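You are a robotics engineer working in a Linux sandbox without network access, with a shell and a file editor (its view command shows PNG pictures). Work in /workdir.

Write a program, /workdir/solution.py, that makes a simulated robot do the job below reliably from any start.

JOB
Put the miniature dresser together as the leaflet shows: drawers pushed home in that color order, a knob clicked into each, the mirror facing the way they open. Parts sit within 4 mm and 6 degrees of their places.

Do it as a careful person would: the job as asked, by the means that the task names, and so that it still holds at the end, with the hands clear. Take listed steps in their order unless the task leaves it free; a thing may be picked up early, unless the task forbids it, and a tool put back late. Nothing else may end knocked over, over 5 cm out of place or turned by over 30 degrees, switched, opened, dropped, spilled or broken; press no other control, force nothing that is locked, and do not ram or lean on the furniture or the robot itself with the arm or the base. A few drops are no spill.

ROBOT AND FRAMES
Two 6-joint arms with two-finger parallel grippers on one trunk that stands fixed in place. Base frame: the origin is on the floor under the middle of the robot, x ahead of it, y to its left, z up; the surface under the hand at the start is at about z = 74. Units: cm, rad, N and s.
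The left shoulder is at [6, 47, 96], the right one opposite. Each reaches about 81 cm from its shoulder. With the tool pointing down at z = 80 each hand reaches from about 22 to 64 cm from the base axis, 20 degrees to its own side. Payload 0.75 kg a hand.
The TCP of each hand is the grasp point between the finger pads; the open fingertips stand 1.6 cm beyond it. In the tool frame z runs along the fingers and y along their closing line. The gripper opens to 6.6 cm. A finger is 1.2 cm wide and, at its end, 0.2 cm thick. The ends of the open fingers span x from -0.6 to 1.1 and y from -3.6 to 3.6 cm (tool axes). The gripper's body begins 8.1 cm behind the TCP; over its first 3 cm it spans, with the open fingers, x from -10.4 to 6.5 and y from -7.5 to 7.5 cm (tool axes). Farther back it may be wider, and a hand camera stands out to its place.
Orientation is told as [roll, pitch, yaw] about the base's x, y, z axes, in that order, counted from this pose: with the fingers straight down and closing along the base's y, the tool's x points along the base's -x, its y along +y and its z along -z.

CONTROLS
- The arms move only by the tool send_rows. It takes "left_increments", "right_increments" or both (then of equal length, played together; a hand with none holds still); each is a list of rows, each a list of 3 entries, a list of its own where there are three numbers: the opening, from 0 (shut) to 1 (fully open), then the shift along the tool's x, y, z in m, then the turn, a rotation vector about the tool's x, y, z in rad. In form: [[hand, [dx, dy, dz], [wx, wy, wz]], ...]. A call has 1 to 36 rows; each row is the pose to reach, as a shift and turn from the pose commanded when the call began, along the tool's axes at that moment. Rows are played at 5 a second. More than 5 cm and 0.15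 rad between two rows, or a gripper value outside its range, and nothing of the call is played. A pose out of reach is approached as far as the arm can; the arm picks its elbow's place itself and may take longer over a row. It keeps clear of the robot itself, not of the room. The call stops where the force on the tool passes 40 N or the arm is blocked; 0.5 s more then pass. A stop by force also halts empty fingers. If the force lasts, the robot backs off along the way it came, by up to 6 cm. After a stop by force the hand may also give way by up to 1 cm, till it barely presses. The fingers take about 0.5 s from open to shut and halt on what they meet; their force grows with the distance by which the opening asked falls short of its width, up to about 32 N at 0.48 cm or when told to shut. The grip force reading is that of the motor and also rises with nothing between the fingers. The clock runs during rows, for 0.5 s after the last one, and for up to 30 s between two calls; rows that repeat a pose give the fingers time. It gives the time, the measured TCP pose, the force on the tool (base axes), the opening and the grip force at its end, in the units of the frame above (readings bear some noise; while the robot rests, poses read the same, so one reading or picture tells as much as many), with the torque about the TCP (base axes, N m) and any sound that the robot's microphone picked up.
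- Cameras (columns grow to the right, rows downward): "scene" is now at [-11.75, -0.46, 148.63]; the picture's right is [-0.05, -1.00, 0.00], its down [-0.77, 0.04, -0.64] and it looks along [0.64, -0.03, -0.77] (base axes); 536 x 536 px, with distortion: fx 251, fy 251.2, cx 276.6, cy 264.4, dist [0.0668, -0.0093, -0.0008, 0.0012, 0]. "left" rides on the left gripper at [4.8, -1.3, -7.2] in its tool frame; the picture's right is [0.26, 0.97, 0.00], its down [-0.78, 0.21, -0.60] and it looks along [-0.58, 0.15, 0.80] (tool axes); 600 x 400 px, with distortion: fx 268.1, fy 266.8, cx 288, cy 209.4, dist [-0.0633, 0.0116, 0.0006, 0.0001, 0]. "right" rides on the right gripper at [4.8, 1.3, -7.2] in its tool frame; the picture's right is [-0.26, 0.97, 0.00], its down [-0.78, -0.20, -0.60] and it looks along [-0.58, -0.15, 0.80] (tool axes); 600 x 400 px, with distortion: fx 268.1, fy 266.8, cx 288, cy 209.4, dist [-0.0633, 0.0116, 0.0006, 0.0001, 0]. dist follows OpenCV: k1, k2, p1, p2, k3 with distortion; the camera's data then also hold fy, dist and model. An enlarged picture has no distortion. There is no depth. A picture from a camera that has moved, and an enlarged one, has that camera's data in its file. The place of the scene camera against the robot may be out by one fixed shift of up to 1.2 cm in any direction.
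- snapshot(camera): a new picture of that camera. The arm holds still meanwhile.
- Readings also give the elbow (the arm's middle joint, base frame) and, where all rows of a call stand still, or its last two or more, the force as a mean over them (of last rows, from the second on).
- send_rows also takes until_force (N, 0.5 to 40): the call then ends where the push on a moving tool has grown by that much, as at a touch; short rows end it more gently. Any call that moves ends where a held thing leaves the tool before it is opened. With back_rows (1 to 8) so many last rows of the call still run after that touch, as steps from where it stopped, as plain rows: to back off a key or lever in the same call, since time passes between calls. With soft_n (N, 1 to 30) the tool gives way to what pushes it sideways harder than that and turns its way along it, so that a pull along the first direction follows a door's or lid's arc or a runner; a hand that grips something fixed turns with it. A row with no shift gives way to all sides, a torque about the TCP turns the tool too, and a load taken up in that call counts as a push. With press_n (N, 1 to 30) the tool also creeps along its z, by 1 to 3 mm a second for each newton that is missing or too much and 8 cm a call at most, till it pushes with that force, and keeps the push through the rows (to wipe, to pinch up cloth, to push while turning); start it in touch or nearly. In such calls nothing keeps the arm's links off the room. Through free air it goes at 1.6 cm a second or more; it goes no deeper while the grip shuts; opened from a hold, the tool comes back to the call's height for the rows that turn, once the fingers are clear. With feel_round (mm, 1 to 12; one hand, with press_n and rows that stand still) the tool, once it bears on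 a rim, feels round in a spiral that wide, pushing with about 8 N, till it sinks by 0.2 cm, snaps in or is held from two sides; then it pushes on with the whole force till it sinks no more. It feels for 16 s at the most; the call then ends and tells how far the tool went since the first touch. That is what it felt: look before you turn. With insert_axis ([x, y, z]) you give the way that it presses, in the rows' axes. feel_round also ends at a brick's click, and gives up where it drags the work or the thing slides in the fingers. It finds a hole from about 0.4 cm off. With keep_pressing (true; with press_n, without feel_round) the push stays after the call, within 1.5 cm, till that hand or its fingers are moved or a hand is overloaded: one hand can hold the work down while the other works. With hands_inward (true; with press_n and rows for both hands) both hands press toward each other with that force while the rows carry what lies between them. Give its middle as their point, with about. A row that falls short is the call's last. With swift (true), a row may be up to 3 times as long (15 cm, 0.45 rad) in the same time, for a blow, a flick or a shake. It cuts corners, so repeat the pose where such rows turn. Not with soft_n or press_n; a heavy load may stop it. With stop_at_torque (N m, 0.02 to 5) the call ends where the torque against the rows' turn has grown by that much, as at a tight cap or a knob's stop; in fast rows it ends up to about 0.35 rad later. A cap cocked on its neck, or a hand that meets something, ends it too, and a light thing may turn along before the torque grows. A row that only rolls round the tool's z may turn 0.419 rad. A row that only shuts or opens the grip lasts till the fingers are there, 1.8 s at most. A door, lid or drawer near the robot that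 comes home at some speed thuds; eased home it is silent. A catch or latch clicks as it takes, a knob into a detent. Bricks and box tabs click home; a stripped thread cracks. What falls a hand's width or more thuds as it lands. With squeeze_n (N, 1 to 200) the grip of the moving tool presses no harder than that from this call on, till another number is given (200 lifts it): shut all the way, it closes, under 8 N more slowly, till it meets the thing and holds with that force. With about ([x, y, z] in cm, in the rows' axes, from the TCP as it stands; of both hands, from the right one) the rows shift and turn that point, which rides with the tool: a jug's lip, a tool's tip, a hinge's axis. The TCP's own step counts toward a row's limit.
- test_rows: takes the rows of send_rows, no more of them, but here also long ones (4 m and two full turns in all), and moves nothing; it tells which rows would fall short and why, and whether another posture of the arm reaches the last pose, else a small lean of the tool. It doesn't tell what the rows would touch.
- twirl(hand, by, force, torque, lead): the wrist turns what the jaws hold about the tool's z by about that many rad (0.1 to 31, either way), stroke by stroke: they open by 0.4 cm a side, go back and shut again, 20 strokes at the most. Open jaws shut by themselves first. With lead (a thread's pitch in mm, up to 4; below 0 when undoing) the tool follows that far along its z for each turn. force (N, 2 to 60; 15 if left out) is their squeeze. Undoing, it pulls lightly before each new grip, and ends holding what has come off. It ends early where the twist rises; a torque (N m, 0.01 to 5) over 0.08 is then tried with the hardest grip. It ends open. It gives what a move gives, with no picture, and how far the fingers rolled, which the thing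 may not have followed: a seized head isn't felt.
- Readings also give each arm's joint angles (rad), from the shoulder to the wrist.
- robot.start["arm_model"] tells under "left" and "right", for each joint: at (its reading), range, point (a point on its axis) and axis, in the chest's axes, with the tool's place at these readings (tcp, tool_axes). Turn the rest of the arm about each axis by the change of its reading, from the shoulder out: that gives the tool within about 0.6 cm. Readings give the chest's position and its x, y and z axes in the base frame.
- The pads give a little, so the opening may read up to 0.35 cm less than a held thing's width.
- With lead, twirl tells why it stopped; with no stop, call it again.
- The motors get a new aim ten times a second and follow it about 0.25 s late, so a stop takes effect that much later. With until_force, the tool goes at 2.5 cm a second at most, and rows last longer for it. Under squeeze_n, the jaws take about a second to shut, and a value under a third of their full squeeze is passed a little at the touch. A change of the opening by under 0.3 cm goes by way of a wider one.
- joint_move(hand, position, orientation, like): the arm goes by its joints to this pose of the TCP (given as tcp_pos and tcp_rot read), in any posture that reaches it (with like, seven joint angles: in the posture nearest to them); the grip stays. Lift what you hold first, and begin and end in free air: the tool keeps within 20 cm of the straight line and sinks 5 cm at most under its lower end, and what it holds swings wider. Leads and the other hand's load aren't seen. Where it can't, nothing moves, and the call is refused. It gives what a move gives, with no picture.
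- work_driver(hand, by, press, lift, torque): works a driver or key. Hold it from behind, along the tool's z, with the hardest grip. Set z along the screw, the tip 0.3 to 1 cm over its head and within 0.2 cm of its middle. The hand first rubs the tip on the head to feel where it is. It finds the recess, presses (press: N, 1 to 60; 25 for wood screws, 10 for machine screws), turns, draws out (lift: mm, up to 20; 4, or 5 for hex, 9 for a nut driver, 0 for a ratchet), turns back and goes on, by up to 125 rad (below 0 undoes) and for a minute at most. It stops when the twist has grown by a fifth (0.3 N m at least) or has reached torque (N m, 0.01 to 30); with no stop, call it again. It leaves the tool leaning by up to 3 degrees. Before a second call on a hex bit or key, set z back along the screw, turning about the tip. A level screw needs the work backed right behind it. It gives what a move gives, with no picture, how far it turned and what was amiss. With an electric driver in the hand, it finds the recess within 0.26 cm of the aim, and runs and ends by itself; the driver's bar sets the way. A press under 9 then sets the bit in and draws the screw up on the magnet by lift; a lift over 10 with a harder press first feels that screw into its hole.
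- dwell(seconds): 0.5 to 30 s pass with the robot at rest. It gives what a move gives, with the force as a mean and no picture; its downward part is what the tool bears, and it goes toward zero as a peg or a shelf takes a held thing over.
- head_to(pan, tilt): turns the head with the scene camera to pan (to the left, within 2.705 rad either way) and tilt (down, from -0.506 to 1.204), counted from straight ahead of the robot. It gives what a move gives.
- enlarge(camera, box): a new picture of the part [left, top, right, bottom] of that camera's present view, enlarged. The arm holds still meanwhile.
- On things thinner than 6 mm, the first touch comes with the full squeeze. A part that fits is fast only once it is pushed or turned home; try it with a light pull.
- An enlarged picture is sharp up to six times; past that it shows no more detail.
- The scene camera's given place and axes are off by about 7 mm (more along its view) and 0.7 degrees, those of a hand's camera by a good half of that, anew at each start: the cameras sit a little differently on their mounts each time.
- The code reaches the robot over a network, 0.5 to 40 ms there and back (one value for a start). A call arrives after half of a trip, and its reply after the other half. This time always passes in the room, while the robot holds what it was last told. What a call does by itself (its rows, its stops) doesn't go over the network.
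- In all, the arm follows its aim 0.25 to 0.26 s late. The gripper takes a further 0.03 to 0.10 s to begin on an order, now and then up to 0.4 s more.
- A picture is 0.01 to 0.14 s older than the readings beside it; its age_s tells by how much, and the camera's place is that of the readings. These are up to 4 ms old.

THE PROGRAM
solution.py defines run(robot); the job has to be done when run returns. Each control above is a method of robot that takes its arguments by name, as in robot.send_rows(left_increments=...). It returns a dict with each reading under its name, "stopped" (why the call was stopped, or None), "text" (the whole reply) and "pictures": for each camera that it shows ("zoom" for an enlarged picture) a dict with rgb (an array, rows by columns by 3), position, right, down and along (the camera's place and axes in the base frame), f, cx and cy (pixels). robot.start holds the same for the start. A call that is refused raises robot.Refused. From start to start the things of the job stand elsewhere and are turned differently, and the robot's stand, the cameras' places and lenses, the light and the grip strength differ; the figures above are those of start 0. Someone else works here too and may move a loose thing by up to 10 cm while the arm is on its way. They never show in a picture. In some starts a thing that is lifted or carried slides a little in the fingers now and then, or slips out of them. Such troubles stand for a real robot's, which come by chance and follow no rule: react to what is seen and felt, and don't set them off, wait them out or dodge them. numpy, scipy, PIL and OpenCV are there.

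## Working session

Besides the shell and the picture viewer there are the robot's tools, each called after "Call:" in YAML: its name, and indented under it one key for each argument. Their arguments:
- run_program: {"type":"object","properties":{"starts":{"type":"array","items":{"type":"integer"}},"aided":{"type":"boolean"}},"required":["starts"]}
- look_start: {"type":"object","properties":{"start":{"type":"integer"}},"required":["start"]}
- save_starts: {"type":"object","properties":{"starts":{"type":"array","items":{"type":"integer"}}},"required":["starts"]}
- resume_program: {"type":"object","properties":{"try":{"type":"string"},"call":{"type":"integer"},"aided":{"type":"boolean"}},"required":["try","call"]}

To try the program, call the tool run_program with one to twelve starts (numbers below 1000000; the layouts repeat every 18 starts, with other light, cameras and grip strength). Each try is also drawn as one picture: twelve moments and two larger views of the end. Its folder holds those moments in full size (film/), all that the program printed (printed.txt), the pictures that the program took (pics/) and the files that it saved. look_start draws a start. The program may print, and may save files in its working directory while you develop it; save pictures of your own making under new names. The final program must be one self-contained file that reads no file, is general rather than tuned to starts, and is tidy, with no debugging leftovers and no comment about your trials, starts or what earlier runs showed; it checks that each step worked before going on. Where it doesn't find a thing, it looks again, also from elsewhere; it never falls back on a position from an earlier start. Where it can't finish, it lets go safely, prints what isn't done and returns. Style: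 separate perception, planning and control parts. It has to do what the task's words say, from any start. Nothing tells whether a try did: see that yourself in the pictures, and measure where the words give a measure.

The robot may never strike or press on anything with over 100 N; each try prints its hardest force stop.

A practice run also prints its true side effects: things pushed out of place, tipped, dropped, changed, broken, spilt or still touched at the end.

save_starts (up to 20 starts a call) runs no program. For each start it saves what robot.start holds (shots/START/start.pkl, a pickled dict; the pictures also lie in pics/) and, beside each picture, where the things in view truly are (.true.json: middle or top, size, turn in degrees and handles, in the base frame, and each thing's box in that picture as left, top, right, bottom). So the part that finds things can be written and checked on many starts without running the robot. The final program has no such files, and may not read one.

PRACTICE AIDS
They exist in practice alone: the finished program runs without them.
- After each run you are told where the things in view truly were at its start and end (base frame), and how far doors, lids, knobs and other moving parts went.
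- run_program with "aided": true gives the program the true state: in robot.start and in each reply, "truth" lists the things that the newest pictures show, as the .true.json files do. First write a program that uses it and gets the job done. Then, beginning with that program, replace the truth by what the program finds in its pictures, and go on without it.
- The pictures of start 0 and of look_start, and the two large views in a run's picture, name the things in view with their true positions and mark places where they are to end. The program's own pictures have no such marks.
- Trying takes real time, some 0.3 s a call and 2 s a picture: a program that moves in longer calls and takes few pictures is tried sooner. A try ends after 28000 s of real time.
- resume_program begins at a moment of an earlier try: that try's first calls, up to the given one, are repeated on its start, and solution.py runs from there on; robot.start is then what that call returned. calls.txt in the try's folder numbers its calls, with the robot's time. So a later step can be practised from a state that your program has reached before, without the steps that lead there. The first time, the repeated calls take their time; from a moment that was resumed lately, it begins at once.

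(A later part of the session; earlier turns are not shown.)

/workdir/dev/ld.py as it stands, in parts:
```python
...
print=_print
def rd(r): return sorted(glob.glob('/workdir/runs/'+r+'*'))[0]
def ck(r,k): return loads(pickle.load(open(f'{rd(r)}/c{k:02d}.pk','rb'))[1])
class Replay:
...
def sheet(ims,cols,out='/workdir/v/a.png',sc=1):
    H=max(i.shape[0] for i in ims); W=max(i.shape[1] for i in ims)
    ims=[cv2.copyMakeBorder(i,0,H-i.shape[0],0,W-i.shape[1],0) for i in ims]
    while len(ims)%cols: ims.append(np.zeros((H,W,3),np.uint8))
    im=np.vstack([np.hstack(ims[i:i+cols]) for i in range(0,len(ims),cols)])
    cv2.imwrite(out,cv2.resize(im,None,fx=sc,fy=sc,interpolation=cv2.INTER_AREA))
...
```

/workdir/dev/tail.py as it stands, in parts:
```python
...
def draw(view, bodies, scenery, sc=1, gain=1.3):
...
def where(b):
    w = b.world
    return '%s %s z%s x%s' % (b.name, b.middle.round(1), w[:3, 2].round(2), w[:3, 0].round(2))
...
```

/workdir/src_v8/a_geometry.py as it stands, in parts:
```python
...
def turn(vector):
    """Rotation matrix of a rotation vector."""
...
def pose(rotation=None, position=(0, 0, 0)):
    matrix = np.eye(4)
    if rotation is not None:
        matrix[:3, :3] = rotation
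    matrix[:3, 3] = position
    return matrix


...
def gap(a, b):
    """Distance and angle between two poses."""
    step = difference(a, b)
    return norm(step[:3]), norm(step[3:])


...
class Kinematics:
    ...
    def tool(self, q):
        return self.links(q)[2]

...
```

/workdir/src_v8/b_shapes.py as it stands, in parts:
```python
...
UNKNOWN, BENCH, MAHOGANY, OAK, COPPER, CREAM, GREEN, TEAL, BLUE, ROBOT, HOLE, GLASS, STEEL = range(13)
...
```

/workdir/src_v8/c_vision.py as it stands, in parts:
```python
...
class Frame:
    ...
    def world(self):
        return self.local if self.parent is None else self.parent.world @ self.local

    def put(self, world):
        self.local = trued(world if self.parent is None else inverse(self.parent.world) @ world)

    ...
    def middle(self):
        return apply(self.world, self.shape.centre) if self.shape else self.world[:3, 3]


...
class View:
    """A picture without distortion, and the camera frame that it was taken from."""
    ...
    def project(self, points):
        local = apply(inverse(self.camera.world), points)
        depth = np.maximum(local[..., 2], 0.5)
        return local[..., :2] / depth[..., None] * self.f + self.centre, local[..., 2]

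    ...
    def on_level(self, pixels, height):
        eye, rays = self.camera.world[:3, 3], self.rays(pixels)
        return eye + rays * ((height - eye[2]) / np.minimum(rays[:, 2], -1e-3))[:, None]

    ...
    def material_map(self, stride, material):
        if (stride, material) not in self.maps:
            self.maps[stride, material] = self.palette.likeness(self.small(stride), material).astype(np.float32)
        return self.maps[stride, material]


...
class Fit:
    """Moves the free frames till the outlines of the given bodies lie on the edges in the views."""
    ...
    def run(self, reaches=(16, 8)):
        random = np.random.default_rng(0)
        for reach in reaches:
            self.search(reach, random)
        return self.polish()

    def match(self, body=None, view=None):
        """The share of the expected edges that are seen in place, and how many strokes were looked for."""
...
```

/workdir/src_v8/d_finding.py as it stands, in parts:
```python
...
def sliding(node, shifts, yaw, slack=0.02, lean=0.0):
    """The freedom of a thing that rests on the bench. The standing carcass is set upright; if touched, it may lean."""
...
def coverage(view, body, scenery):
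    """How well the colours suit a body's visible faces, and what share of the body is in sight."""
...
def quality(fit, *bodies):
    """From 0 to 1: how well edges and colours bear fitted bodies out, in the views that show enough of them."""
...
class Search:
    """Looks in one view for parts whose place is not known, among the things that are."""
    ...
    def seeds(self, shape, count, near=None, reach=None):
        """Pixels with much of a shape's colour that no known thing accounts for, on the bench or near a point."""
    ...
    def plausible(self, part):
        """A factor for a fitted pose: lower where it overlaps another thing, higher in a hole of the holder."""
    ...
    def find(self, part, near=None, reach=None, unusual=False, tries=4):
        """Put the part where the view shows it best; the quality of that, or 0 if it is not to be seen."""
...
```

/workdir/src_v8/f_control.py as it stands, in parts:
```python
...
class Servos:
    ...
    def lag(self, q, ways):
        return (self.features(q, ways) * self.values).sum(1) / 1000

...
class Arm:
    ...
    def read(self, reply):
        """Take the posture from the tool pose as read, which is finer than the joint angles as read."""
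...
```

View /workdir/v/a.png

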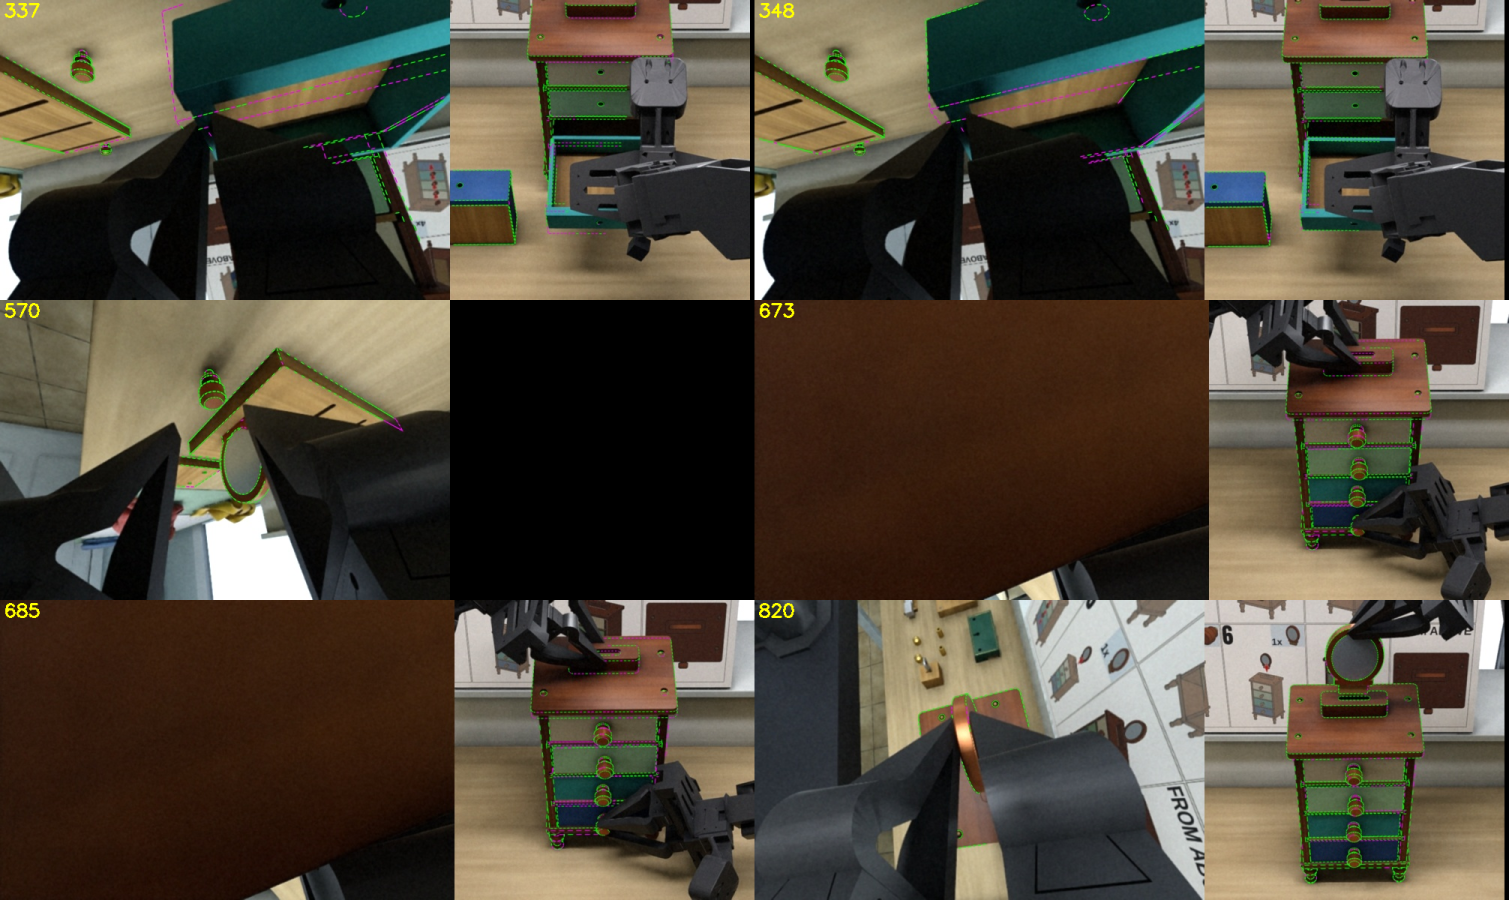

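```bash
cd /workdir; sed -n '1,14p' runs/024_start3/trace.txt | cut -c1-150; grep -v "look\|seen\|steer" runs/024_start8/trace.txt | cut -c1-170 | sed -n '1,70p'; cat > /tmp/t.py <<'EOF'
exec(open('/workdir/dev/ld.py').read())
for r in ('024_start3','024_start8','024_start1','024_start2'):
    job=ck(r,99 if r[-1]=='3' else 1); S=job.scene
    print(r,[(c.middle[:2].round(0).tolist(),(c.shape.high-c.shape.low).round(0).tolist()) for c in S.clutter], S.sill.world[0,3], job.site and (job.site.x,job.site.y))
    im=np.dstack([S.bare*120,S.bare*120,S.bare*120+S.cluttered*130]).astype(np.uint8)[::-1,::-1]
    cv2.imwrite('/tmp/m%s.png'%r[-1],cv2.resize(im,None,fx=6,fy=6,interpolation=0))
f=sorted(glob.glob('/workdir/runs/024_start3/s*.jpg'))[0]; g=sorted(glob.glob('/workdir/runs/024_start8/s*.jpg'))[0]
rs=lambda f:(lambda i:cv2.resize(i,(720,i.shape[0]*720//i.shape[1])))(cv2.imread(f))
sheet([cv2.imread('/tmp/m3.png'),cv2.imread('/tmp/m8.png'),rs(f),rs(g)],2)
EOF
python /tmp/t.py
```

```text
== 0 get ready  #0 t=0 real=0
   #10 survey missing ['cream'] moved [] 29.2s
   #12 look l 0.77/36 hand 0.87 4.7  2.2s 
   #14 look l 0.76/527 hand 1.73 1.2  2.9s 
   #16 look l 0.79/427 hand 0.23 0.6  2.8s 
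   #18 look l 0.69/396 hand 0.22 0.3  2.7s 
   #22 look r 0.86/233 hand 1.75 4.5  2.3s 
   #24 look r 0.89/488 hand 0.54 0.6  2.7s 
   #26 look r 0.86/381 hand 0.32 0.5  2.3s 
   #28 look r 0.89/479 hand 0.11 0.3  2.4s 
get ready: there is no room on the bench
== 0 get ready  #29 t=75 real=150 c50
   #37 survey missing ['cream'] moved [('green', 0.7), ('teal', 0.5), ('blue', 0.5), ('carcass', 0.6), ('top', 0.6), ('holder', 0.5), ('shelf', 0.5), 
   #39 look l 0.64/40 hand 0.20 0.5  1.3s 
== 0 get ready  #0 t=0 real=0
   #10 survey missing [] moved [] 20.8s
   #32 survey missing [] moved [] 6.9s
== 1 lay the carcass down  #32 t=62 real=133
   plan cream left last=True from [48. 23. 84.] along [ 0.16 -0.07 -0.98] to [27. -4. 84.] along [ 0.02 -0.17 -0.98] cam [-0.11  0.98 -0.17] 0.6s
   #37 fingers (0,) -> 3.97
   #42 fingers (5.8,) -> 5.77
   #48 survey missing [] moved [] 4.9s
   plan blue left last=True from [37. 12. 84.] along [ 0.14  0.11 -0.98] to [25. 40. 84.] along [-0.02  0.17 -0.98] cam [-0.14  0.98  0.17] 0.4s
   #53 fingers (0,) -> 3.97
   #58 fingers (5.8,) -> 5.77
   #64 survey missing [] moved [] 5.1s
   plan carcass left last=True from [45.  3. 86.] along [ 0.86  0.05 -0.5 ] to [36. 18. 83.] along [-0.51 -0.   -0.86] cam [-0.86 -0.    0.51] 0.8s
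   #69 fingers (0,) -> 0.87
   #78 fingers (3.0,) -> 2.96
   #85 survey missing [] moved [] 4.8s
== 2 fit shelf 1  #85 t=144 real=304
   plan shelf right last=True from [ 39. -19.  82.] along [-0.    0.5  -0.87] to [33. 11. 83.] along [-0.01  0.5  -0.87] cam [0.01 0.87 0.5 ] 0.1s
   #91 fingers (0,) -> 0.38
   #96 guide [-0.24  0.03  9.65 -0.04  2.52  0.15] [-10.0, -17.5, -3.1] w0.38
   #101 guide [ 0.49 -0.09  8.6  -0.14 -1.24 -0.08] [4.3, 7.4, 8.7] w0.38
   #104 guide [-0.18 -0.08 10.09  0.   -0.09 -0.01] [-10.7, -20.5, -3.1] w0.38
   #107 guide [-0.29 -0.05  9.67  0.2   2.59  0.06] [-9.8, -19.5, -3.4] w0.38
   #113 guide [ 0.67 -0.09  8.53 -0.44 -1.62  0.24] [6.4, 13.0, 8.5] w0.38
   #116 guide [ 0.12 -0.   10.2  -0.15 -0.33  0.06] [9.7, 19.3, -0.5] w0.38
   #119 guide [-0.36  0.12  9.69  0.13  2.63  0.03] [-9.8, -17.2, -2.4] w0.38
   #125 guide [ 0.76 -0.09  8.58 -0.66 -1.78  0.11] [6.7, 15.2, 7.4] w0.38
   #128 guide [ 0.03 -0.07 10.16 -0.02 -0.11  0.12] [9.4, 17.2, -1.2] w0.38
   #131 guide [-0.3  -0.23  9.69  0.06  2.64  0.14] [-8.6, -15.7, -1.7] w0.38
   #134 guide [ 0.07 -0.01  7.42  0.09  0.04  0.15] [4.0, 7.9, 1.7] w0.38
   #137 guide [ 0.21 -0.01  0.06 -0.16 -0.49  0.08] [0.6, 1.2, 6.5] w0.38
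   #138 guide [ 0.12 -0.02  0.08 -0.1  -0.2  -0.08] [-4.8, -8.3, 1.3] w0.38
   #141 fingers (2.2,) -> 2.17
   #146 survey missing [] moved [] 5.4s
== 3 fit shelf 2  #146 t=230 real=489
   plan shelf right last=True from [ 45. -19.  82.] along [-0.    0.64 -0.77] to [37. 12. 83.] along [-0.01  0.64 -0.77] cam [0.02 0.77 0.64] 0.1s
   #152 fingers (0,) -> 0.38
   #157 guide [-0.24 -0.07  9.66 -0.02  2.53  0.08] [-7.8, -12.7, -1.1] w0.38
   #162 guide [ 0.03  0.13  6.89  0.46  0.32 -0.15] [5.7, 10.2, 1.5] w0.38
   #165 guide [ 0.22 -0.02  0.06  0.07 -0.66 -0.14] [1.3, 1.1, 6.2] w0.38
   #166 guide [ 0.06  0.05  0.12  0.37 -0.15 -0.05] [-3.4, -5.5, 2.3] w0.38
   #169 fingers (2.2,) -> 2.17
   #174 survey missing [] moved [] 3.9s
== 4 fit shelf 3  #174 t=270 real=565
   plan shelf right last=True from [ 51. -19.  82.] along [-0.01  0.64 -0.77] to [42. 12. 83.] along [-0.    0.64 -0.77] cam [0.03 0.77 0.64] 0.1s
   #179 fingers (0,) -> 0.38
   #184 guide [-0.18 -0.01  9.46  0.24  2.37  0.08] [-11.5, -14.9, 0.2] w0.38
fit shelf 3: the right arm cannot reach a pose
== 4 fit shelf 3  #194 t=294 real=605 c50
   #201 survey missing [] moved [] 4.7s
   plan shelf right last=True from [ 25. -41. 110.] along [-0.02 -0.02 -1.  ] to [42. 12. 83.] along [-0.    0.64 -0.77] cam [0.03 0.77 0.64] 0.0s
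   #206 guide [-0.26 -0.2   9.58  0.25  2.53 -0.38] [-11.2, -15.0, -1.1] w0.38
fit shelf 3: the right arm cannot reach a pose
== 4 fit shelf 3  #212 t=315 real=648 c51
   #219 survey missing [] moved [] 4.0s
   plan shelf right last=True from [ 25. -41. 110.] along [-0.02 -0.01 -1.  ] to [42. 12. 83.] along [-0.01  0.65 -0.76] cam [0.02 0.76 0.65] 0.0s
fit shelf 3: the right arm cannot reach a pose
== 4 fit shelf 3  #223 t=331 real=678 c52
   #230 survey missing [] moved [] 3.9s
   plan shelf right last=True from [ 25. -41. 110.] along [-0.02 -0.01 -1.  ] to [42. 12. 83.] along [-0.01  0.65 -0.76] cam [0.02 0.76 0.65] 0.0s
fit shelf 3: the right arm cannot reach a pose
== 4 fit shelf 3  #234 t=346 real=710 c53
   #241 survey missing [] moved [] 4.5s
   plan shelf right last=True from [ 25. -41. 110.] along [-0.03 -0.02 -1.  ] to [42. 12. 83.] along [-0.01  0.65 -0.76] cam [0.02 0.76 0.65] 0.0s
fit shelf 3: the right arm cannot reach a pose
== 4 fit shelf 3  #245 t=362 real=742 c54
   #252 survey missing [] moved [] 4.0s
   plan shelf right last=True from [ 25. -41. 110.] along [-0.02 -0.02 -1.  ] to [42. 12. 83.] along [-0.01  0.65 -0.76] cam [0.02 0.76 0.65] 0.0s
fit shelf 3: the right arm cannot reach a pose
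== 4 fit shelf 3  #256 t=378 real=772 c55
024_start3 [([30.0, 2.0], [9.0, 98.0, 8.0]), ([38.0, 52.0], [5.0, 3.0, 5.0]), ([44.0, 34.0], [9.0, 11.0, 8.0]), ([40.0, 38.0], [3.0, 3.0, 3.0]), ([40.0, 44.0], [3.0, 3.0, 3.0]), ([46.0, -10.0], [7.0, 16.0, 8.0]), ([46.0, 44.0], [3.0, 3.0, 3.0]), ([53.0, 46.0], [14.0, 29.0, 8.0])] 62.254189953979434 None
024_start8 [([35.0, 42.0], [10.0, 9.0, 8.0]), ([48.0, 50.0], [9.0, 15.0, 8.0])] 56.494267479630594 (np.float64(24.0), np.float64(12.0))
024_start1 [([38.0, 40.0], [8.0, 11.0, 8.0]), ([48.0, 48.0], [13.0, 21.0, 8.0])] 57.92594513135984 (np.float64(26.0), np.float64(-3.0))
024_start2 [([32.0, 50.0], [4.0, 3.0, 4.0]), ([34.0, 40.0], [3.0, 3.0, 3.0]), ([38.0, 30.0], [8.0, 11.0, 8.0]), ([47.0, 43.0], [16.0, 30.0, 8.0])] 57.31210427239118 (np.float64(24.0), np.float64(0.0))
```

View /workdir/v/a.png

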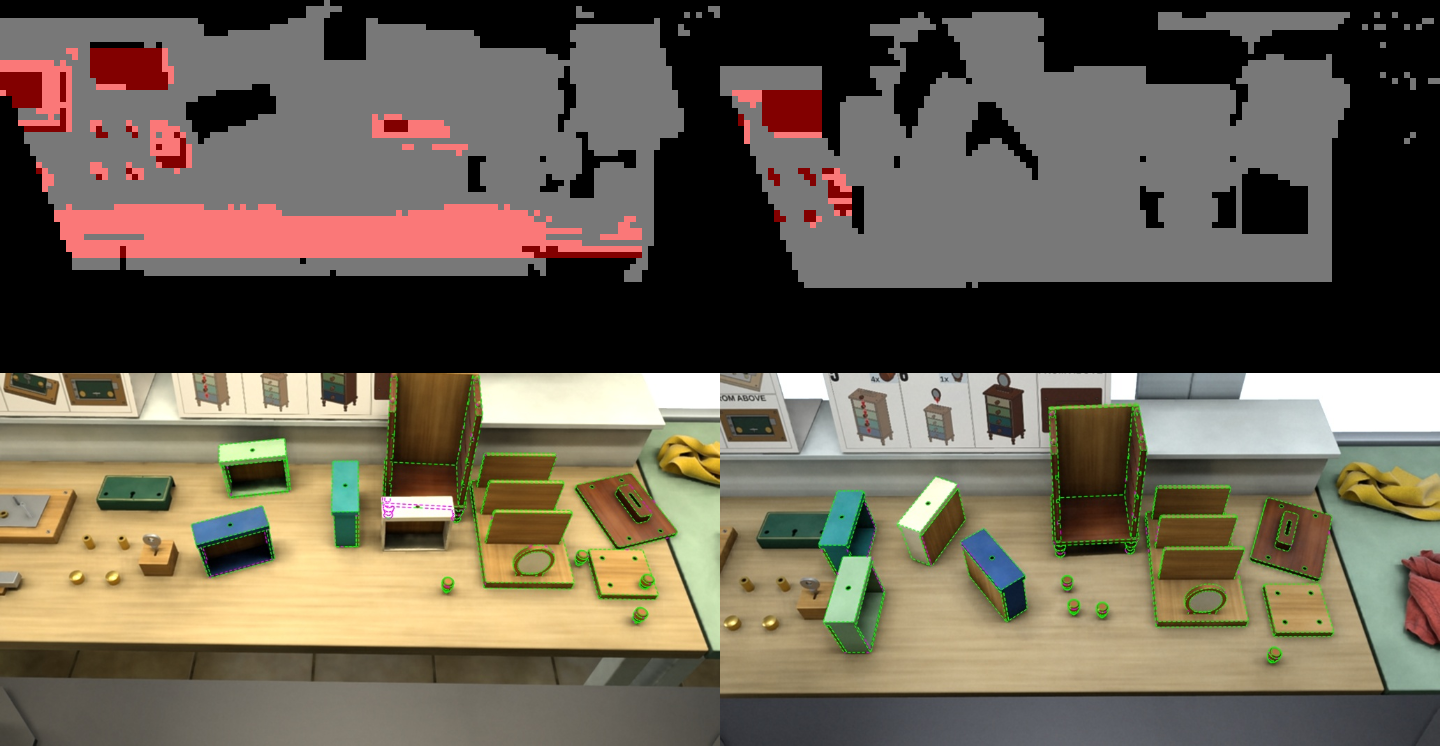

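```bash
cd /workdir; cat > dev/t45.py <<'EOF'
exec(open('/workdir/dev/ld.py').read())
import collections
R=collections.defaultdict(list)
for r in sys.argv[1:]:
    sv_,log=pickle.load(open(rd(r)+'/log.pkl','rb')); job=ck(r,99)
    for arm in job.worker.arms:
        prev=None; ways=np.zeros(6)
        for n,side,q0,aim0,aims,q1,load,stop,F in sv_:
            if side!=arm.side: continue
            S=arm.servos; S.load=load
            path=np.vstack([aim0,aims]); d=np.diff(path,axis=0)
            w0=ways.copy(); nrev=np.zeros(6); 
            for x in d:
                m=np.abs(x)>4e-4; nrev+=m&(np.sign(x)!=ways); ways=np.where(m,np.sign(x),ways)
            res=aims[-1]-q1-S.lag(q1,ways); res0=aim0-q0-S.lag(q0,w0)
            dist=gap(arm.motors.tool(q0),arm.motors.tool(q1))[0]
            if len(aims)>1 and len(aims)<9 and dist<3 and np.abs(res).max()<.012 and np.abs(res0).max()<.012:
                for j in range(6):
                    step=abs(aims[-1][j]-aim0[j]); kind='still' if step<4e-4 else 'rev' if nrev[j] else 'same'
                    mv=abs(q1[j]-q0[j])
                    R[j,kind,'big' if (step-(2*abs(S.lag(q1,ways)-S.lag(q1,0*ways))[j] if kind=='rev' else 0))>.004 else 'small'].append((res0[j]*1e3,res[j]*1e3,ways[j]))
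for k in sorted(R):
    a=np.array(R[k])
    if len(a)<8: continue
    A=np.c_[a[:,0],a[:,2]]; c=np.linalg.lstsq(A,a[:,1],rcond=None)[0]
    print(k,len(a),'rms %.1f carry %.1f fit %.1f'%(np.sqrt((a[:,1]**2).mean()),np.sqrt(((a[:,1]-a[:,0])**2).mean()),np.sqrt(((a[:,1]-A@c)**2).mean())),c)
EOF
python dev/t45.py 024_start1 024_start2 024_start8; sed -n '/^class Fit/,$p' src/c_vision.py
```

```text
(0, 'rev', 'big') 43 rms 2.1 carry 5.9 fit 2.0 [-0.09 -0.52]
(0, 'rev', 'small') 29 rms 6.9 carry 6.0 fit 3.9 [ 1.38 -4.45]
(0, 'same', 'big') 87 rms 4.1 carry 4.0 fit 3.2 [0.63 2.2 ]
(0, 'same', 'small') 51 rms 2.2 carry 1.4 fit 1.3 [0.9  0.39]
(0, 'still', 'small') 244 rms 1.7 carry 0.7 fit 0.6 [ 0.85 -0.37]
(1, 'rev', 'big') 81 rms 3.0 carry 3.3 fit 2.5 [0.38 1.08]
(1, 'rev', 'small') 24 rms 3.0 carry 2.9 fit 2.1 [ 0.55 -0.95]
(1, 'same', 'big') 123 rms 2.8 carry 3.2 fit 2.6 [ 0.33 -0.23]
(1, 'same', 'small') 54 rms 3.8 carry 3.1 fit 3.0 [0.79 0.11]
(1, 'still', 'small') 172 rms 3.5 carry 1.4 fit 1.2 [ 0.83 -0.94]
(2, 'rev', 'big') 95 rms 4.0 carry 5.3 fit 3.6 [0.13 1.52]
(2, 'rev', 'small') 18 rms 5.4 carry 5.2 fit 4.5 [ 0.54 -0.23]
(2, 'same', 'big') 164 rms 4.5 carry 4.6 fit 3.9 [0.46 0.72]
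(2, 'same', 'small') 41 rms 4.2 carry 2.5 fit 2.4 [ 0.83 -0.32]
(2, 'still', 'small') 136 rms 4.1 carry 2.4 fit 2.0 [ 0.67 -1.67]
(3, 'rev', 'big') 92 rms 4.3 carry 6.5 fit 4.2 [-0.05 -0.68]
(3, 'rev', 'small') 46 rms 4.7 carry 6.5 fit 4.0 [ 0.29 -2.95]
(3, 'same', 'big') 142 rms 3.9 carry 4.6 fit 3.7 [0.34 0.16]
(3, 'same', 'small') 53 rms 3.9 carry 3.6 fit 3.1 [ 0.51 -1.24]
(3, 'still', 'small') 121 rms 4.0 carry 3.0 fit 2.3 [ 0.58 -1.48]
(4, 'rev', 'big') 88 rms 3.5 carry 4.8 fit 3.4 [0.12 0.45]
(4, 'rev', 'small') 31 rms 3.5 carry 5.3 fit 3.5 [ 0.14 -0.31]
(4, 'same', 'big') 165 rms 3.6 carry 4.4 fit 3.4 [0.2  0.97]
(4, 'same', 'small') 67 rms 3.9 carry 3.5 fit 3.4 [ 0.7 -0.4]
(4, 'still', 'small') 103 rms 3.4 carry 3.7 fit 2.9 [ 0.39 -1.15]
(5, 'rev', 'big') 133 rms 4.7 carry 6.0 fit 4.7 [0.12 0.44]
(5, 'rev', 'small') 46 rms 4.6 carry 6.3 fit 3.7 [ 0.45 -2.97]
(5, 'same', 'big') 151 rms 4.0 carry 4.6 fit 3.5 [0.36 1.11]
(5, 'same', 'small') 59 rms 4.7 carry 3.1 fit 3.0 [ 0.81 -0.45]
(5, 'still', 'small') 65 rms 4.4 carry 4.3 fit 3.0 [ 0.51 -2.3 ]
class Fit:
    """Moves the free frames till the outlines of the given bodies lie on the edges in the views."""

    def __init__(self, views, bodies, freedoms, scenery):
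        self.views, self.bodies, self.freedoms, self.scenery = views, bodies, freedoms, scenery
        self.outlines, self.covariance = [], np.eye(6 * len(freedoms))

    @property
    def values(self):
        return np.concatenate([freedom.value for freedom in self.freedoms])

    def set(self, values):
        for freedom, value in zip(self.freedoms, values.reshape(-1, 6)):
            freedom.set(value)

    def linearise(self, reach, redraw=True):
        if redraw:
            outlines = (Outline(view, body, self.scenery) for view in self.views for body in self.bodies)
            self.outlines = [outline for outline in outlines if len(outline.edge) > 3]
        for outline in self.outlines:
            outline.pixels = outline.view.project(apply(outline.body.world, outline.points))[0]
            outline.measure(reach)
        if not self.outlines:
            return False
        self.slopes = np.vstack([np.einsum("ndk,nk->nd", o.flow(self.freedoms), o.across) for o in self.outlines])
        self.found, self.strength, self.weight = (np.concatenate([getattr(o, name) for o in self.outlines])
                                                  for name in ("found", "strength", "weight"))
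        return True

    def support(self, steps, blur):
        """How well each edge found suits its stroke after each of these steps: (steps, strokes, edges)."""
        miss = self.found - (steps @ self.slopes.T)[..., None]
        return self.strength * np.exp(-0.5 * np.minimum((miss / blur) ** 2, 50)), miss

    def climb(self, steps, blurs):
        """Expectation and maximisation from each starting step, with ever sharper matching."""
        start = self.values
        for blur in blurs:
            support, miss = self.support(steps, blur)
            support = support ** 2
            total = support.sum(2)
            pull = (support * miss).sum(2) / (total + 1e-9)
            weight = 0.3 * self.weight * total / (total + 0.04) / blur ** 2
            information = np.einsum("hn,ni,nj->hij", weight, self.slopes, self.slopes, optimize=True) + np.eye(len(start))
            steps = steps + np.linalg.solve(information, ((weight * pull) @ self.slopes - start - steps)[..., None])[..., 0]
        scores = self.support(steps, blurs[-1])[0].max(2) @ self.weight - 0.5 * ((start + steps) ** 2).sum(1)
        best = scores.argmax()
        self.covariance, self.score = np.linalg.inv(information[best]), scores[best]
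        return steps[best]

    def search(self, reach, random, tries=1500):
        """One round that tries many steps of up to about reach pixels."""
        if not self.linearise(reach):
            return
        grip = (self.slopes.T * self.weight) @ self.slopes / self.weight.sum()
        spread = np.linalg.inv(np.eye(len(grip)) + grip * (4.0 / reach) ** 2)
        steps = random.standard_normal((tries, len(grip))) @ np.linalg.cholesky(spread).T * random.uniform(0.2, 1.3, (tries, 1))
        blur, grid = max(1.5, reach / 7), np.arange(-reach - 1, reach + 2)
        table = (self.strength[:, None] * np.exp(-0.5 * ((self.found[:, None] - grid[:, None]) / blur) ** 2)).max(2)
        table[:, [0, -1]] = 0
        cells = np.clip(np.rint(steps @ self.slopes.T).astype(int) + reach + 1, 0, len(grid) - 1)
        scores = table[np.arange(len(table)), cells] @ self.weight - 0.5 * ((self.values + steps) ** 2).sum(1)
        starts = np.vstack([0 * steps[:1], steps[np.argsort(-scores)[:9]]])
        self.set(self.values + self.climb(starts, np.geomspace(blur * 1.3, 1.1, 7)))

    def polish(self, redraw=True):
        if self.linearise(4, redraw):
            self.set(self.values + self.climb(np.zeros((1, 6 * len(self.freedoms))), (1.5, 1.2, 1.0, 0.8, 0.8)))
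        return self

    def slide(self, outlines, pixel_shift):
        """Take the likeliest step that moves these outlines by so many pixels."""
        flow = np.concatenate([o.flow(self.freedoms) for o in outlines])
        grip = np.einsum("nik,njk->ij", flow, flow) / len(flow) / 4
        pull = flow.mean(0) @ pixel_shift / 4
        self.set(self.values + np.linalg.solve(grip + np.eye(len(grip)), pull))

    def locate(self, view, reach, stride=3, count=3, reaches=(14, 7)):
        """Sweep one view for the bodies, fit from each likely place and keep the best fit."""
        outlines = [o for o in (Outline(view, body, self.scenery, 120) for body in self.bodies) if len(o.edge) > 3]
        start, best = self.values, None
        peaks = sweep(outlines, reach, stride, count) if outlines else []
        for score, pixel_shift in peaks:
            if score > 0.75 * peaks[0][0]:
                self.set(start)
                self.slide(outlines, pixel_shift)
                quality = self.run(reaches).match()[0] - 0.003 * (self.values ** 2).sum()
                if best is None or quality > best[0]:
                    best = (quality, self.values, self.outlines, self.covariance)
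        if best is not None:
            self.set(best[1])
            self.outlines, self.covariance = best[2:]
        return self

    def solve(self):
        """Fit with as wide a search as the freedoms call for."""
        if self.linearise(4):
            spread = np.percentile(np.linalg.norm(self.slopes, axis=1), 75)
            reach = int(np.clip(2.5 * spread, 5, 26))
            if spread > 12:
                self.locate(self.views[0], 3 * spread, int(np.clip(spread / 5, 3, 8)), 4, (26, 12, 6))
            else:
                self.run((reach, reach // 2) if reach > 9 else (reach,))
        return self

    def restart(self, count, reaches):
        """Fit from several starting points that the freedoms allow, and keep the best fit."""
        random, results = np.random.default_rng(0), []
        for k in range(count):
            self.set(random.standard_normal(len(self.values)) * (k > 0))
            results.append((self.run(reaches).match()[0] - 0.003 * (self.values ** 2).sum(), self.values))
        self.set(max(results, key=lambda result: result[0])[1])
        return self.run(())

    def run(self, reaches=(16, 8)):
        random = np.random.default_rng(0)
        for reach in reaches:
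            self.search(reach, random)
        return self.polish()

    def match(self, body=None, view=None):
        """The share of the expected edges that are seen in place, and how many strokes were looked for."""
        seen = total = 0.0
        for o in self.outlines:
            if body in (None, o.body) and view in (None, o.view):
                miss = o.found - ((o.view.project(apply(o.body.world, o.points))[0] - o.pixels) * o.across).sum(1)[:, None]
                seen += (np.minimum(o.strength / 0.5, 1) * np.exp(-0.5 * (miss / 1.2) ** 2)).max(1) @ (o.weight * o.lit)
                total += o.weight @ o.lit
        return seen / max(total, 1e-6), total
```

```bash
cd /workdir; grep -n "seen" runs/024_start1/trace.txt | tail -5; cat > /tmp/t.py <<'EOF'
exec(open('/workdir/dev/ld.py').read())
job=ck('024_start3',50); S=job.scene; E=job.worker.eyes
b,pics,truth=pickle.load(open(rd('024_start3')+'/s0037.pk','rb'))
view=View(Replay(pics).pics[-1],E.camera,E.palette); print(view.size, E.palette.gain)
d=S.drawers[0]; se=Search(view,S.known+E.robot_bodies)
print([view.on_level(s,78)[0].round(0) for s in se.seeds(d.shape,4)])
R=turn(Z*np.radians(92))@turn(-X*np.pi/2); c=np.array([45.8,-6.8,78.4]); d.put(pose(R,c-R@d.shape.centre))
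sc=S.known+E.robot_bodies+[d]
fit=Fit([view],[d],[sliding(d,1,3)],sc).run((14,7)); print(where(d),fit.match(),coverage(view,d,sc),quality(fit,d),se.plausible(d))
px=view.project(d.middle)[0].astype(int); im=draw(view,[d],sc,3,1.)[(px[1]-90)*3:(px[1]+90)*3,(px[0]-120)*3:(px[0]+120)*3]
mm=view.material_map(3,CREAM); bb=view.material_map(3,BENCH)
f=lambda m:cv2.cvtColor(cv2.resize((m*255).astype(np.uint8),None,fx=9,fy=9,interpolation=0)[(px[1]-90)*3:(px[1]+90)*3,(px[0]-120)*3:(px[0]+120)*3],cv2.COLOR_GRAY2BGR)
sheet([im,f(mm)],2)
print(view.image[px[1]-40:px[1]+45:6,px[0]].round(0).tolist())
print(se.find(d),where(d))
EOF
python /tmp/t.py; sed -n '/^class View/,/^def cast/p' src/c_vision.py | head -80
```

```text
455:        seen [-0.05  0.05  1.57 -0.01  0.5   0.24]
461:        seen [ 0.01  0.12  1.26  0.46 -0.15 -0.02]
464:        seen [-0.13  0.03  1.97  0.13  0.93 -0.05]
470:        seen [-0.09  0.12  0.25  0.32  0.07  0.28]
474:        seen [ 0.1   0.14 -0.03  0.2  -1.49  0.21]
[1031  535] [0.89 0.94 0.95]
[array([22., -2., 78.]), array([ 64., -39.,  78.]), array([22., 13., 78.]), array([22.,  4., 78.])]
cream [45.9 -8.6 78.4] z[-1.   -0.01 -0.  ] x[-0.01  1.   -0.  ] (np.float64(0.910963900516329), np.float64(90.999654478068)) (0.8995763659477234, np.float64(1.0)) 0.8606486325571717 1.0
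[[238.0, 228.0, 186.0], [254.0, 234.0, 186.0], [234.0, 223.0, 179.0], [253.0, 238.0, 190.0], [254.0, 238.0, 188.0], [131.0, 116.0, 79.0], [45.0, 27.0, 3.0], [44.0, 25.0, 5.0], [30.0, 17.0, 4.0], [21.0, 19.0, 11.0], [39.0, 36.0, 25.0], [44.0, 40.0, 29.0], [87.0, 79.0, 55.0], [134.0, 113.0, 75.0], [181.0, 154.0, 104.0]]
0.306252238821403 cream [23.9 11.7 78.5] z[-1.    0.01 -0.  ] x[0.01 1.   0.  ]
class View:
    """A picture without distortion, and the camera frame that it was taken from."""

    def __init__(self, picture, camera, palette=None):
        self.camera, self.palette = camera, palette
        self.f, self.centre = float(picture["f"]), np.array([picture["cx"], picture["cy"]], float) - 0.5
        rgb = np.asarray(picture["rgb"])
        self.size = np.array(rgb.shape[1::-1])
        if picture.get("dist") is not None:
            lens = np.array([[self.f, 0, self.centre[0]], [0, picture.get("fy", self.f), self.centre[1]], [0, 0, 1]])
            ideal = lens.copy()
            ideal[1, 1] = self.f
            maps = cv2.initUndistortRectifyMap(lens, np.asarray(picture["dist"], float), None, ideal, rgb.shape[1::-1], cv2.CV_32FC1)
            rgb = cv2.remap(rgb, *maps, cv2.INTER_LINEAR, borderMode=cv2.BORDER_REPLICATE)
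        self.image = cv2.GaussianBlur(rgb.astype(np.float32), (0, 0), 0.7)
        self.maps = {}

    def project(self, points):
        local = apply(inverse(self.camera.world), points)
        depth = np.maximum(local[..., 2], 0.5)
        return local[..., :2] / depth[..., None] * self.f + self.centre, local[..., 2]

    def rays(self, pixels):
        pixels = np.atleast_2d(pixels)
        return unit(np.c_[(pixels - self.centre) / self.f, np.ones(len(pixels))]) @ self.camera.world[:3, :3].T

    def on_level(self, pixels, height):
        eye, rays = self.camera.world[:3, 3], self.rays(pixels)
        return eye + rays * ((height - eye[2]) / np.minimum(rays[:, 2], -1e-3))[:, None]

    def inside(self, pixels, margin=3):
        return ((pixels > margin) & (pixels < self.size - 1 - margin)).all(-1)

    def sample(self, pixels):
        flat = np.asarray(pixels, np.float32).reshape(len(pixels), -1, 2)
        out = cv2.remap(self.image, flat, None, cv2.INTER_LINEAR, borderMode=cv2.BORDER_REPLICATE)
        return out.reshape(np.shape(pixels)[:-1] + (3,))

    def small(self, stride):
        if stride not in self.maps:
            width, height = self.size // stride
            self.maps[stride] = cv2.resize(self.image[:height * stride, :width * stride], (width, height), interpolation=cv2.INTER_AREA)
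        return self.maps[stride]

    def edge_map(self, stride, bearing):
        """Coarse map of the edges whose normal points along one of eight bearings."""
        if (stride, "edge", 0) not in self.maps:
            image = self.small(stride)
            level = cv2.blur(image.mean(2), (3, 3))[..., None] + 12
            layers = np.dstack([image / 1.0, unit(image + 6).astype(np.float32)])
            gain = np.dstack([1 / level] * 3 + [np.full_like(level, 2.0)] * 3)
            gx, gy = (np.dstack([cv2.Sobel(layers[..., k:k + 3], cv2.CV_32F, a, b) for k in (0, 3)]) * gain / 4 for a, b in ((1, 0), (0, 1)))
            xx, yy, xy = (gx * gx).sum(2), (gy * gy).sum(2), (gx * gy).sum(2)
            size = np.sqrt(xx + yy)
            strength = size ** 2 / (size ** 2 + 0.25 ** 2)
            for k in range(8):
                angle = k * np.pi / 4
                aligned = ((xx - yy) * math.cos(angle) + 2 * xy * math.sin(angle)) / (xx + yy + 1e-9)
                self.maps[stride, "edge", k] = cv2.GaussianBlur(strength * np.maximum(aligned, 0) ** 2, (0, 0), 0.7)
        return self.maps[stride, "edge", bearing]

    def material_map(self, stride, material):
        if (stride, material) not in self.maps:
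            self.maps[stride, material] = self.palette.likeness(self.small(stride), material).astype(np.float32)
        return self.maps[stride, material]


def cast(eye, rays, bodies):
```

View /workdir/v/a.png

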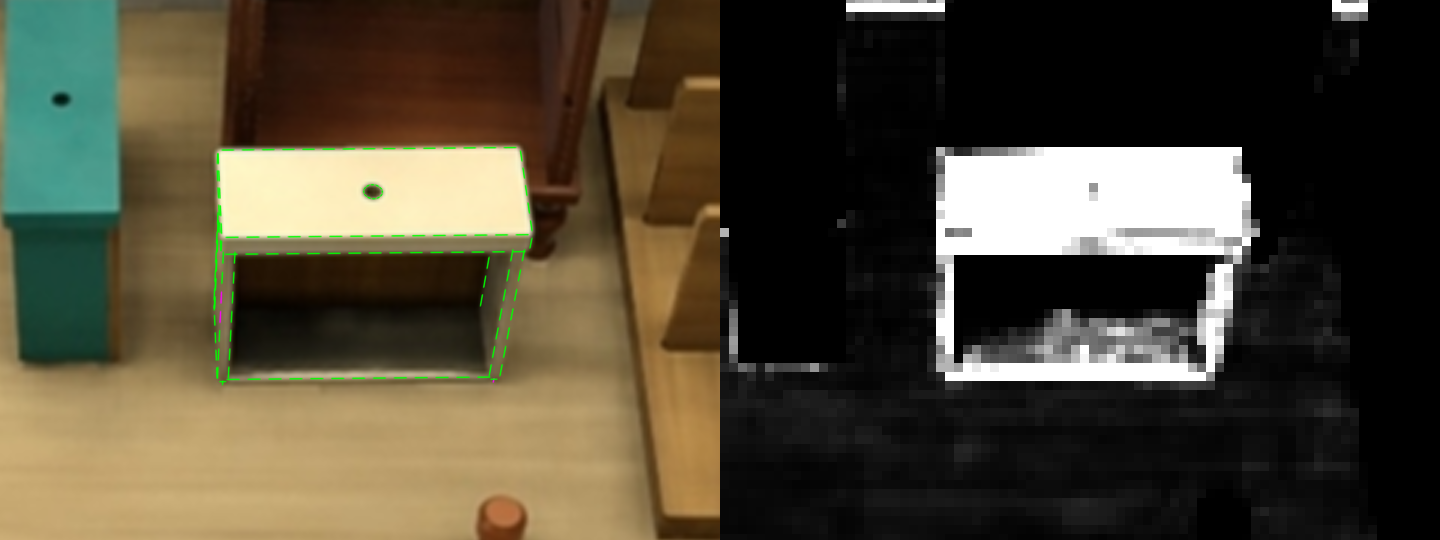

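```bash
cd /workdir; sed -n '/^class Freedom/,/^class View/p' src/c_vision.py; grep -n "home_in\|nudge\|\.steer\|\.align" src/*.py dev/*.py | cut -c1-120; sed -n '/^def line/,/^class/p' src/a_geometry.py
```

```text
class Freedom:
    """How far a frame may be off: standard deviations along and about given axes (cm, degrees), or a covariance."""

    def __init__(self, node, shifts=0.0, turns=0.0, axes=None, pivot=None, covariance=None):
        self.node, self.prior = node, node.local.copy()
        axes = np.eye(3) if axes is None else axes[:3, :3]
        self.basis = inverse(node.world) @ pose(axes, node.middle if pivot is None else pivot)
        if covariance is None:
            self.root = np.diag(np.r_[np.broadcast_to(shifts, 3), np.radians(np.broadcast_to(turns, 3))])
        else:
            self.root = np.linalg.cholesky(covariance)
        self.value = np.zeros(6)

    def widened(self, factor):
        wider = copy.copy(self)
        wider.root = factor * self.root
        return wider

    def set(self, value):
        self.value = value
        step = self.root @ value
        self.node.local = trued(self.prior @ self.basis @ pose(turn(step[3:]), step[:3]) @ inverse(self.basis))

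    def motion(self, points):
        """How points riding on the frame move with each of the six values: (n, 6, 3)."""
        here = self.node.world @ self.basis
        axes = (here[:3, :3] @ turn(-self.root[3:] @ self.value)).T
        out = np.empty((len(points), 6, 3))
        out[:, :3] = axes
        out[:, 3:] = np.cross(axes[None], (points - here[:3, 3])[:, None])
        return self.root.T @ out


class View:
src/f_control.py:216:    def nudge(self, tool, point, weights):
src/f_control.py:240:    def home_in(self, tool, point=None, weights=None, tolerance=0.06, tries=4):
src/f_control.py:246:            if norm(weights @ error) < tolerance or not self.nudge(tool, apply(self.tool, riding), 
src/g_skills.py:163:        arm.home_in(part.world @ grip.tool, tolerance=0.15, tries=2)
src/g_skills.py:268:        arm.home_in(seat.pose(*offsets) @ inverse(part.local), (part.world @ seat.tip)[:3, 3], weigh
src/g_skills.py:278:            self.steer(arm, seat, offsets)
src/g_skills.py:292:            self.align(arm, seat, stops[0])
src/g_skills.py:294:                self.steer(arm, seat, offsets, 0.05, 2)
dev/x1.py:13:            worker.align(arm, seat, 5.5, height=D + 0.6, x=-0.17, tilt=tilt); show('aligned')
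dev/x1.py:18:            worker.align(arm, seat, 5.5, height=D + 0.25, y=0.12); show('aligned')
dev/x3.py:8:    w.align(arm, seat, (seat.depth + 0.45,))
dev/x3.py:10:    for h in (1.0, 0.8): w.steer(arm, seat, (h,), 0.05, 2)
dev/x41.py:10:    W.align(arm,seat,(PEG+.45,)); tr()
dev/x41.py:12:    for h in (PEG+.2,PEG-.05): W.steer(arm,seat,(h,),.05,2)
def line(start, end, step=1.5, turn_step=0.1):
    """Poses along the straight way from start (left out) to end."""
    delta = difference(end, start)
    count = max(1, math.ceil(max(norm(delta[:3]) / step, norm(delta[3:]) / turn_step)))
    return [moved(start, delta * k / count) for k in range(1, count + 1)]


def heading(vector):
    return math.atan2(vector[1], vector[0])


def wrap(angle):
    return (angle + np.pi) % (2 * np.pi) - np.pi


# ======================================================================================
# Arm kinematics
# ======================================================================================

UPPER_ARM, ELBOW_OFFSET, FOREARM, HAND = math.hypot(6, 30), math.atan2(6, 30), 30.0, 20.0
FLANGE = np.array([[0, 0, 1], [0, 1, 0], [-1, 0, 0]], float)
TOOL_DOWN = np.diag([-1.0, 1.0, -1.0])
JOINT_LOW = np.array([-2.9, -1.7, ELBOW_OFFSET + 0.2, -2.95, 0.2, -2.95])
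JOINT_HIGH = np.array([2.9, 1.15, 2.95, 2.95, 2.1, 2.95])


def axis_turns(axis, angles):
    """Rotation matrices about a base axis (0, 1 or 2) for an array of angles."""
    cos, sin = np.cos(angles), np.sin(angles)
    i, j = (axis + 1) % 3, (axis + 2) % 3
    out = np.zeros(np.shape(angles) + (3, 3))
    out[..., axis, axis] = 1
    out[..., i, i], out[..., j, j], out[..., i, j], out[..., j, i] = cos, cos, -sin, sin
    return out


class Kinematics:
```

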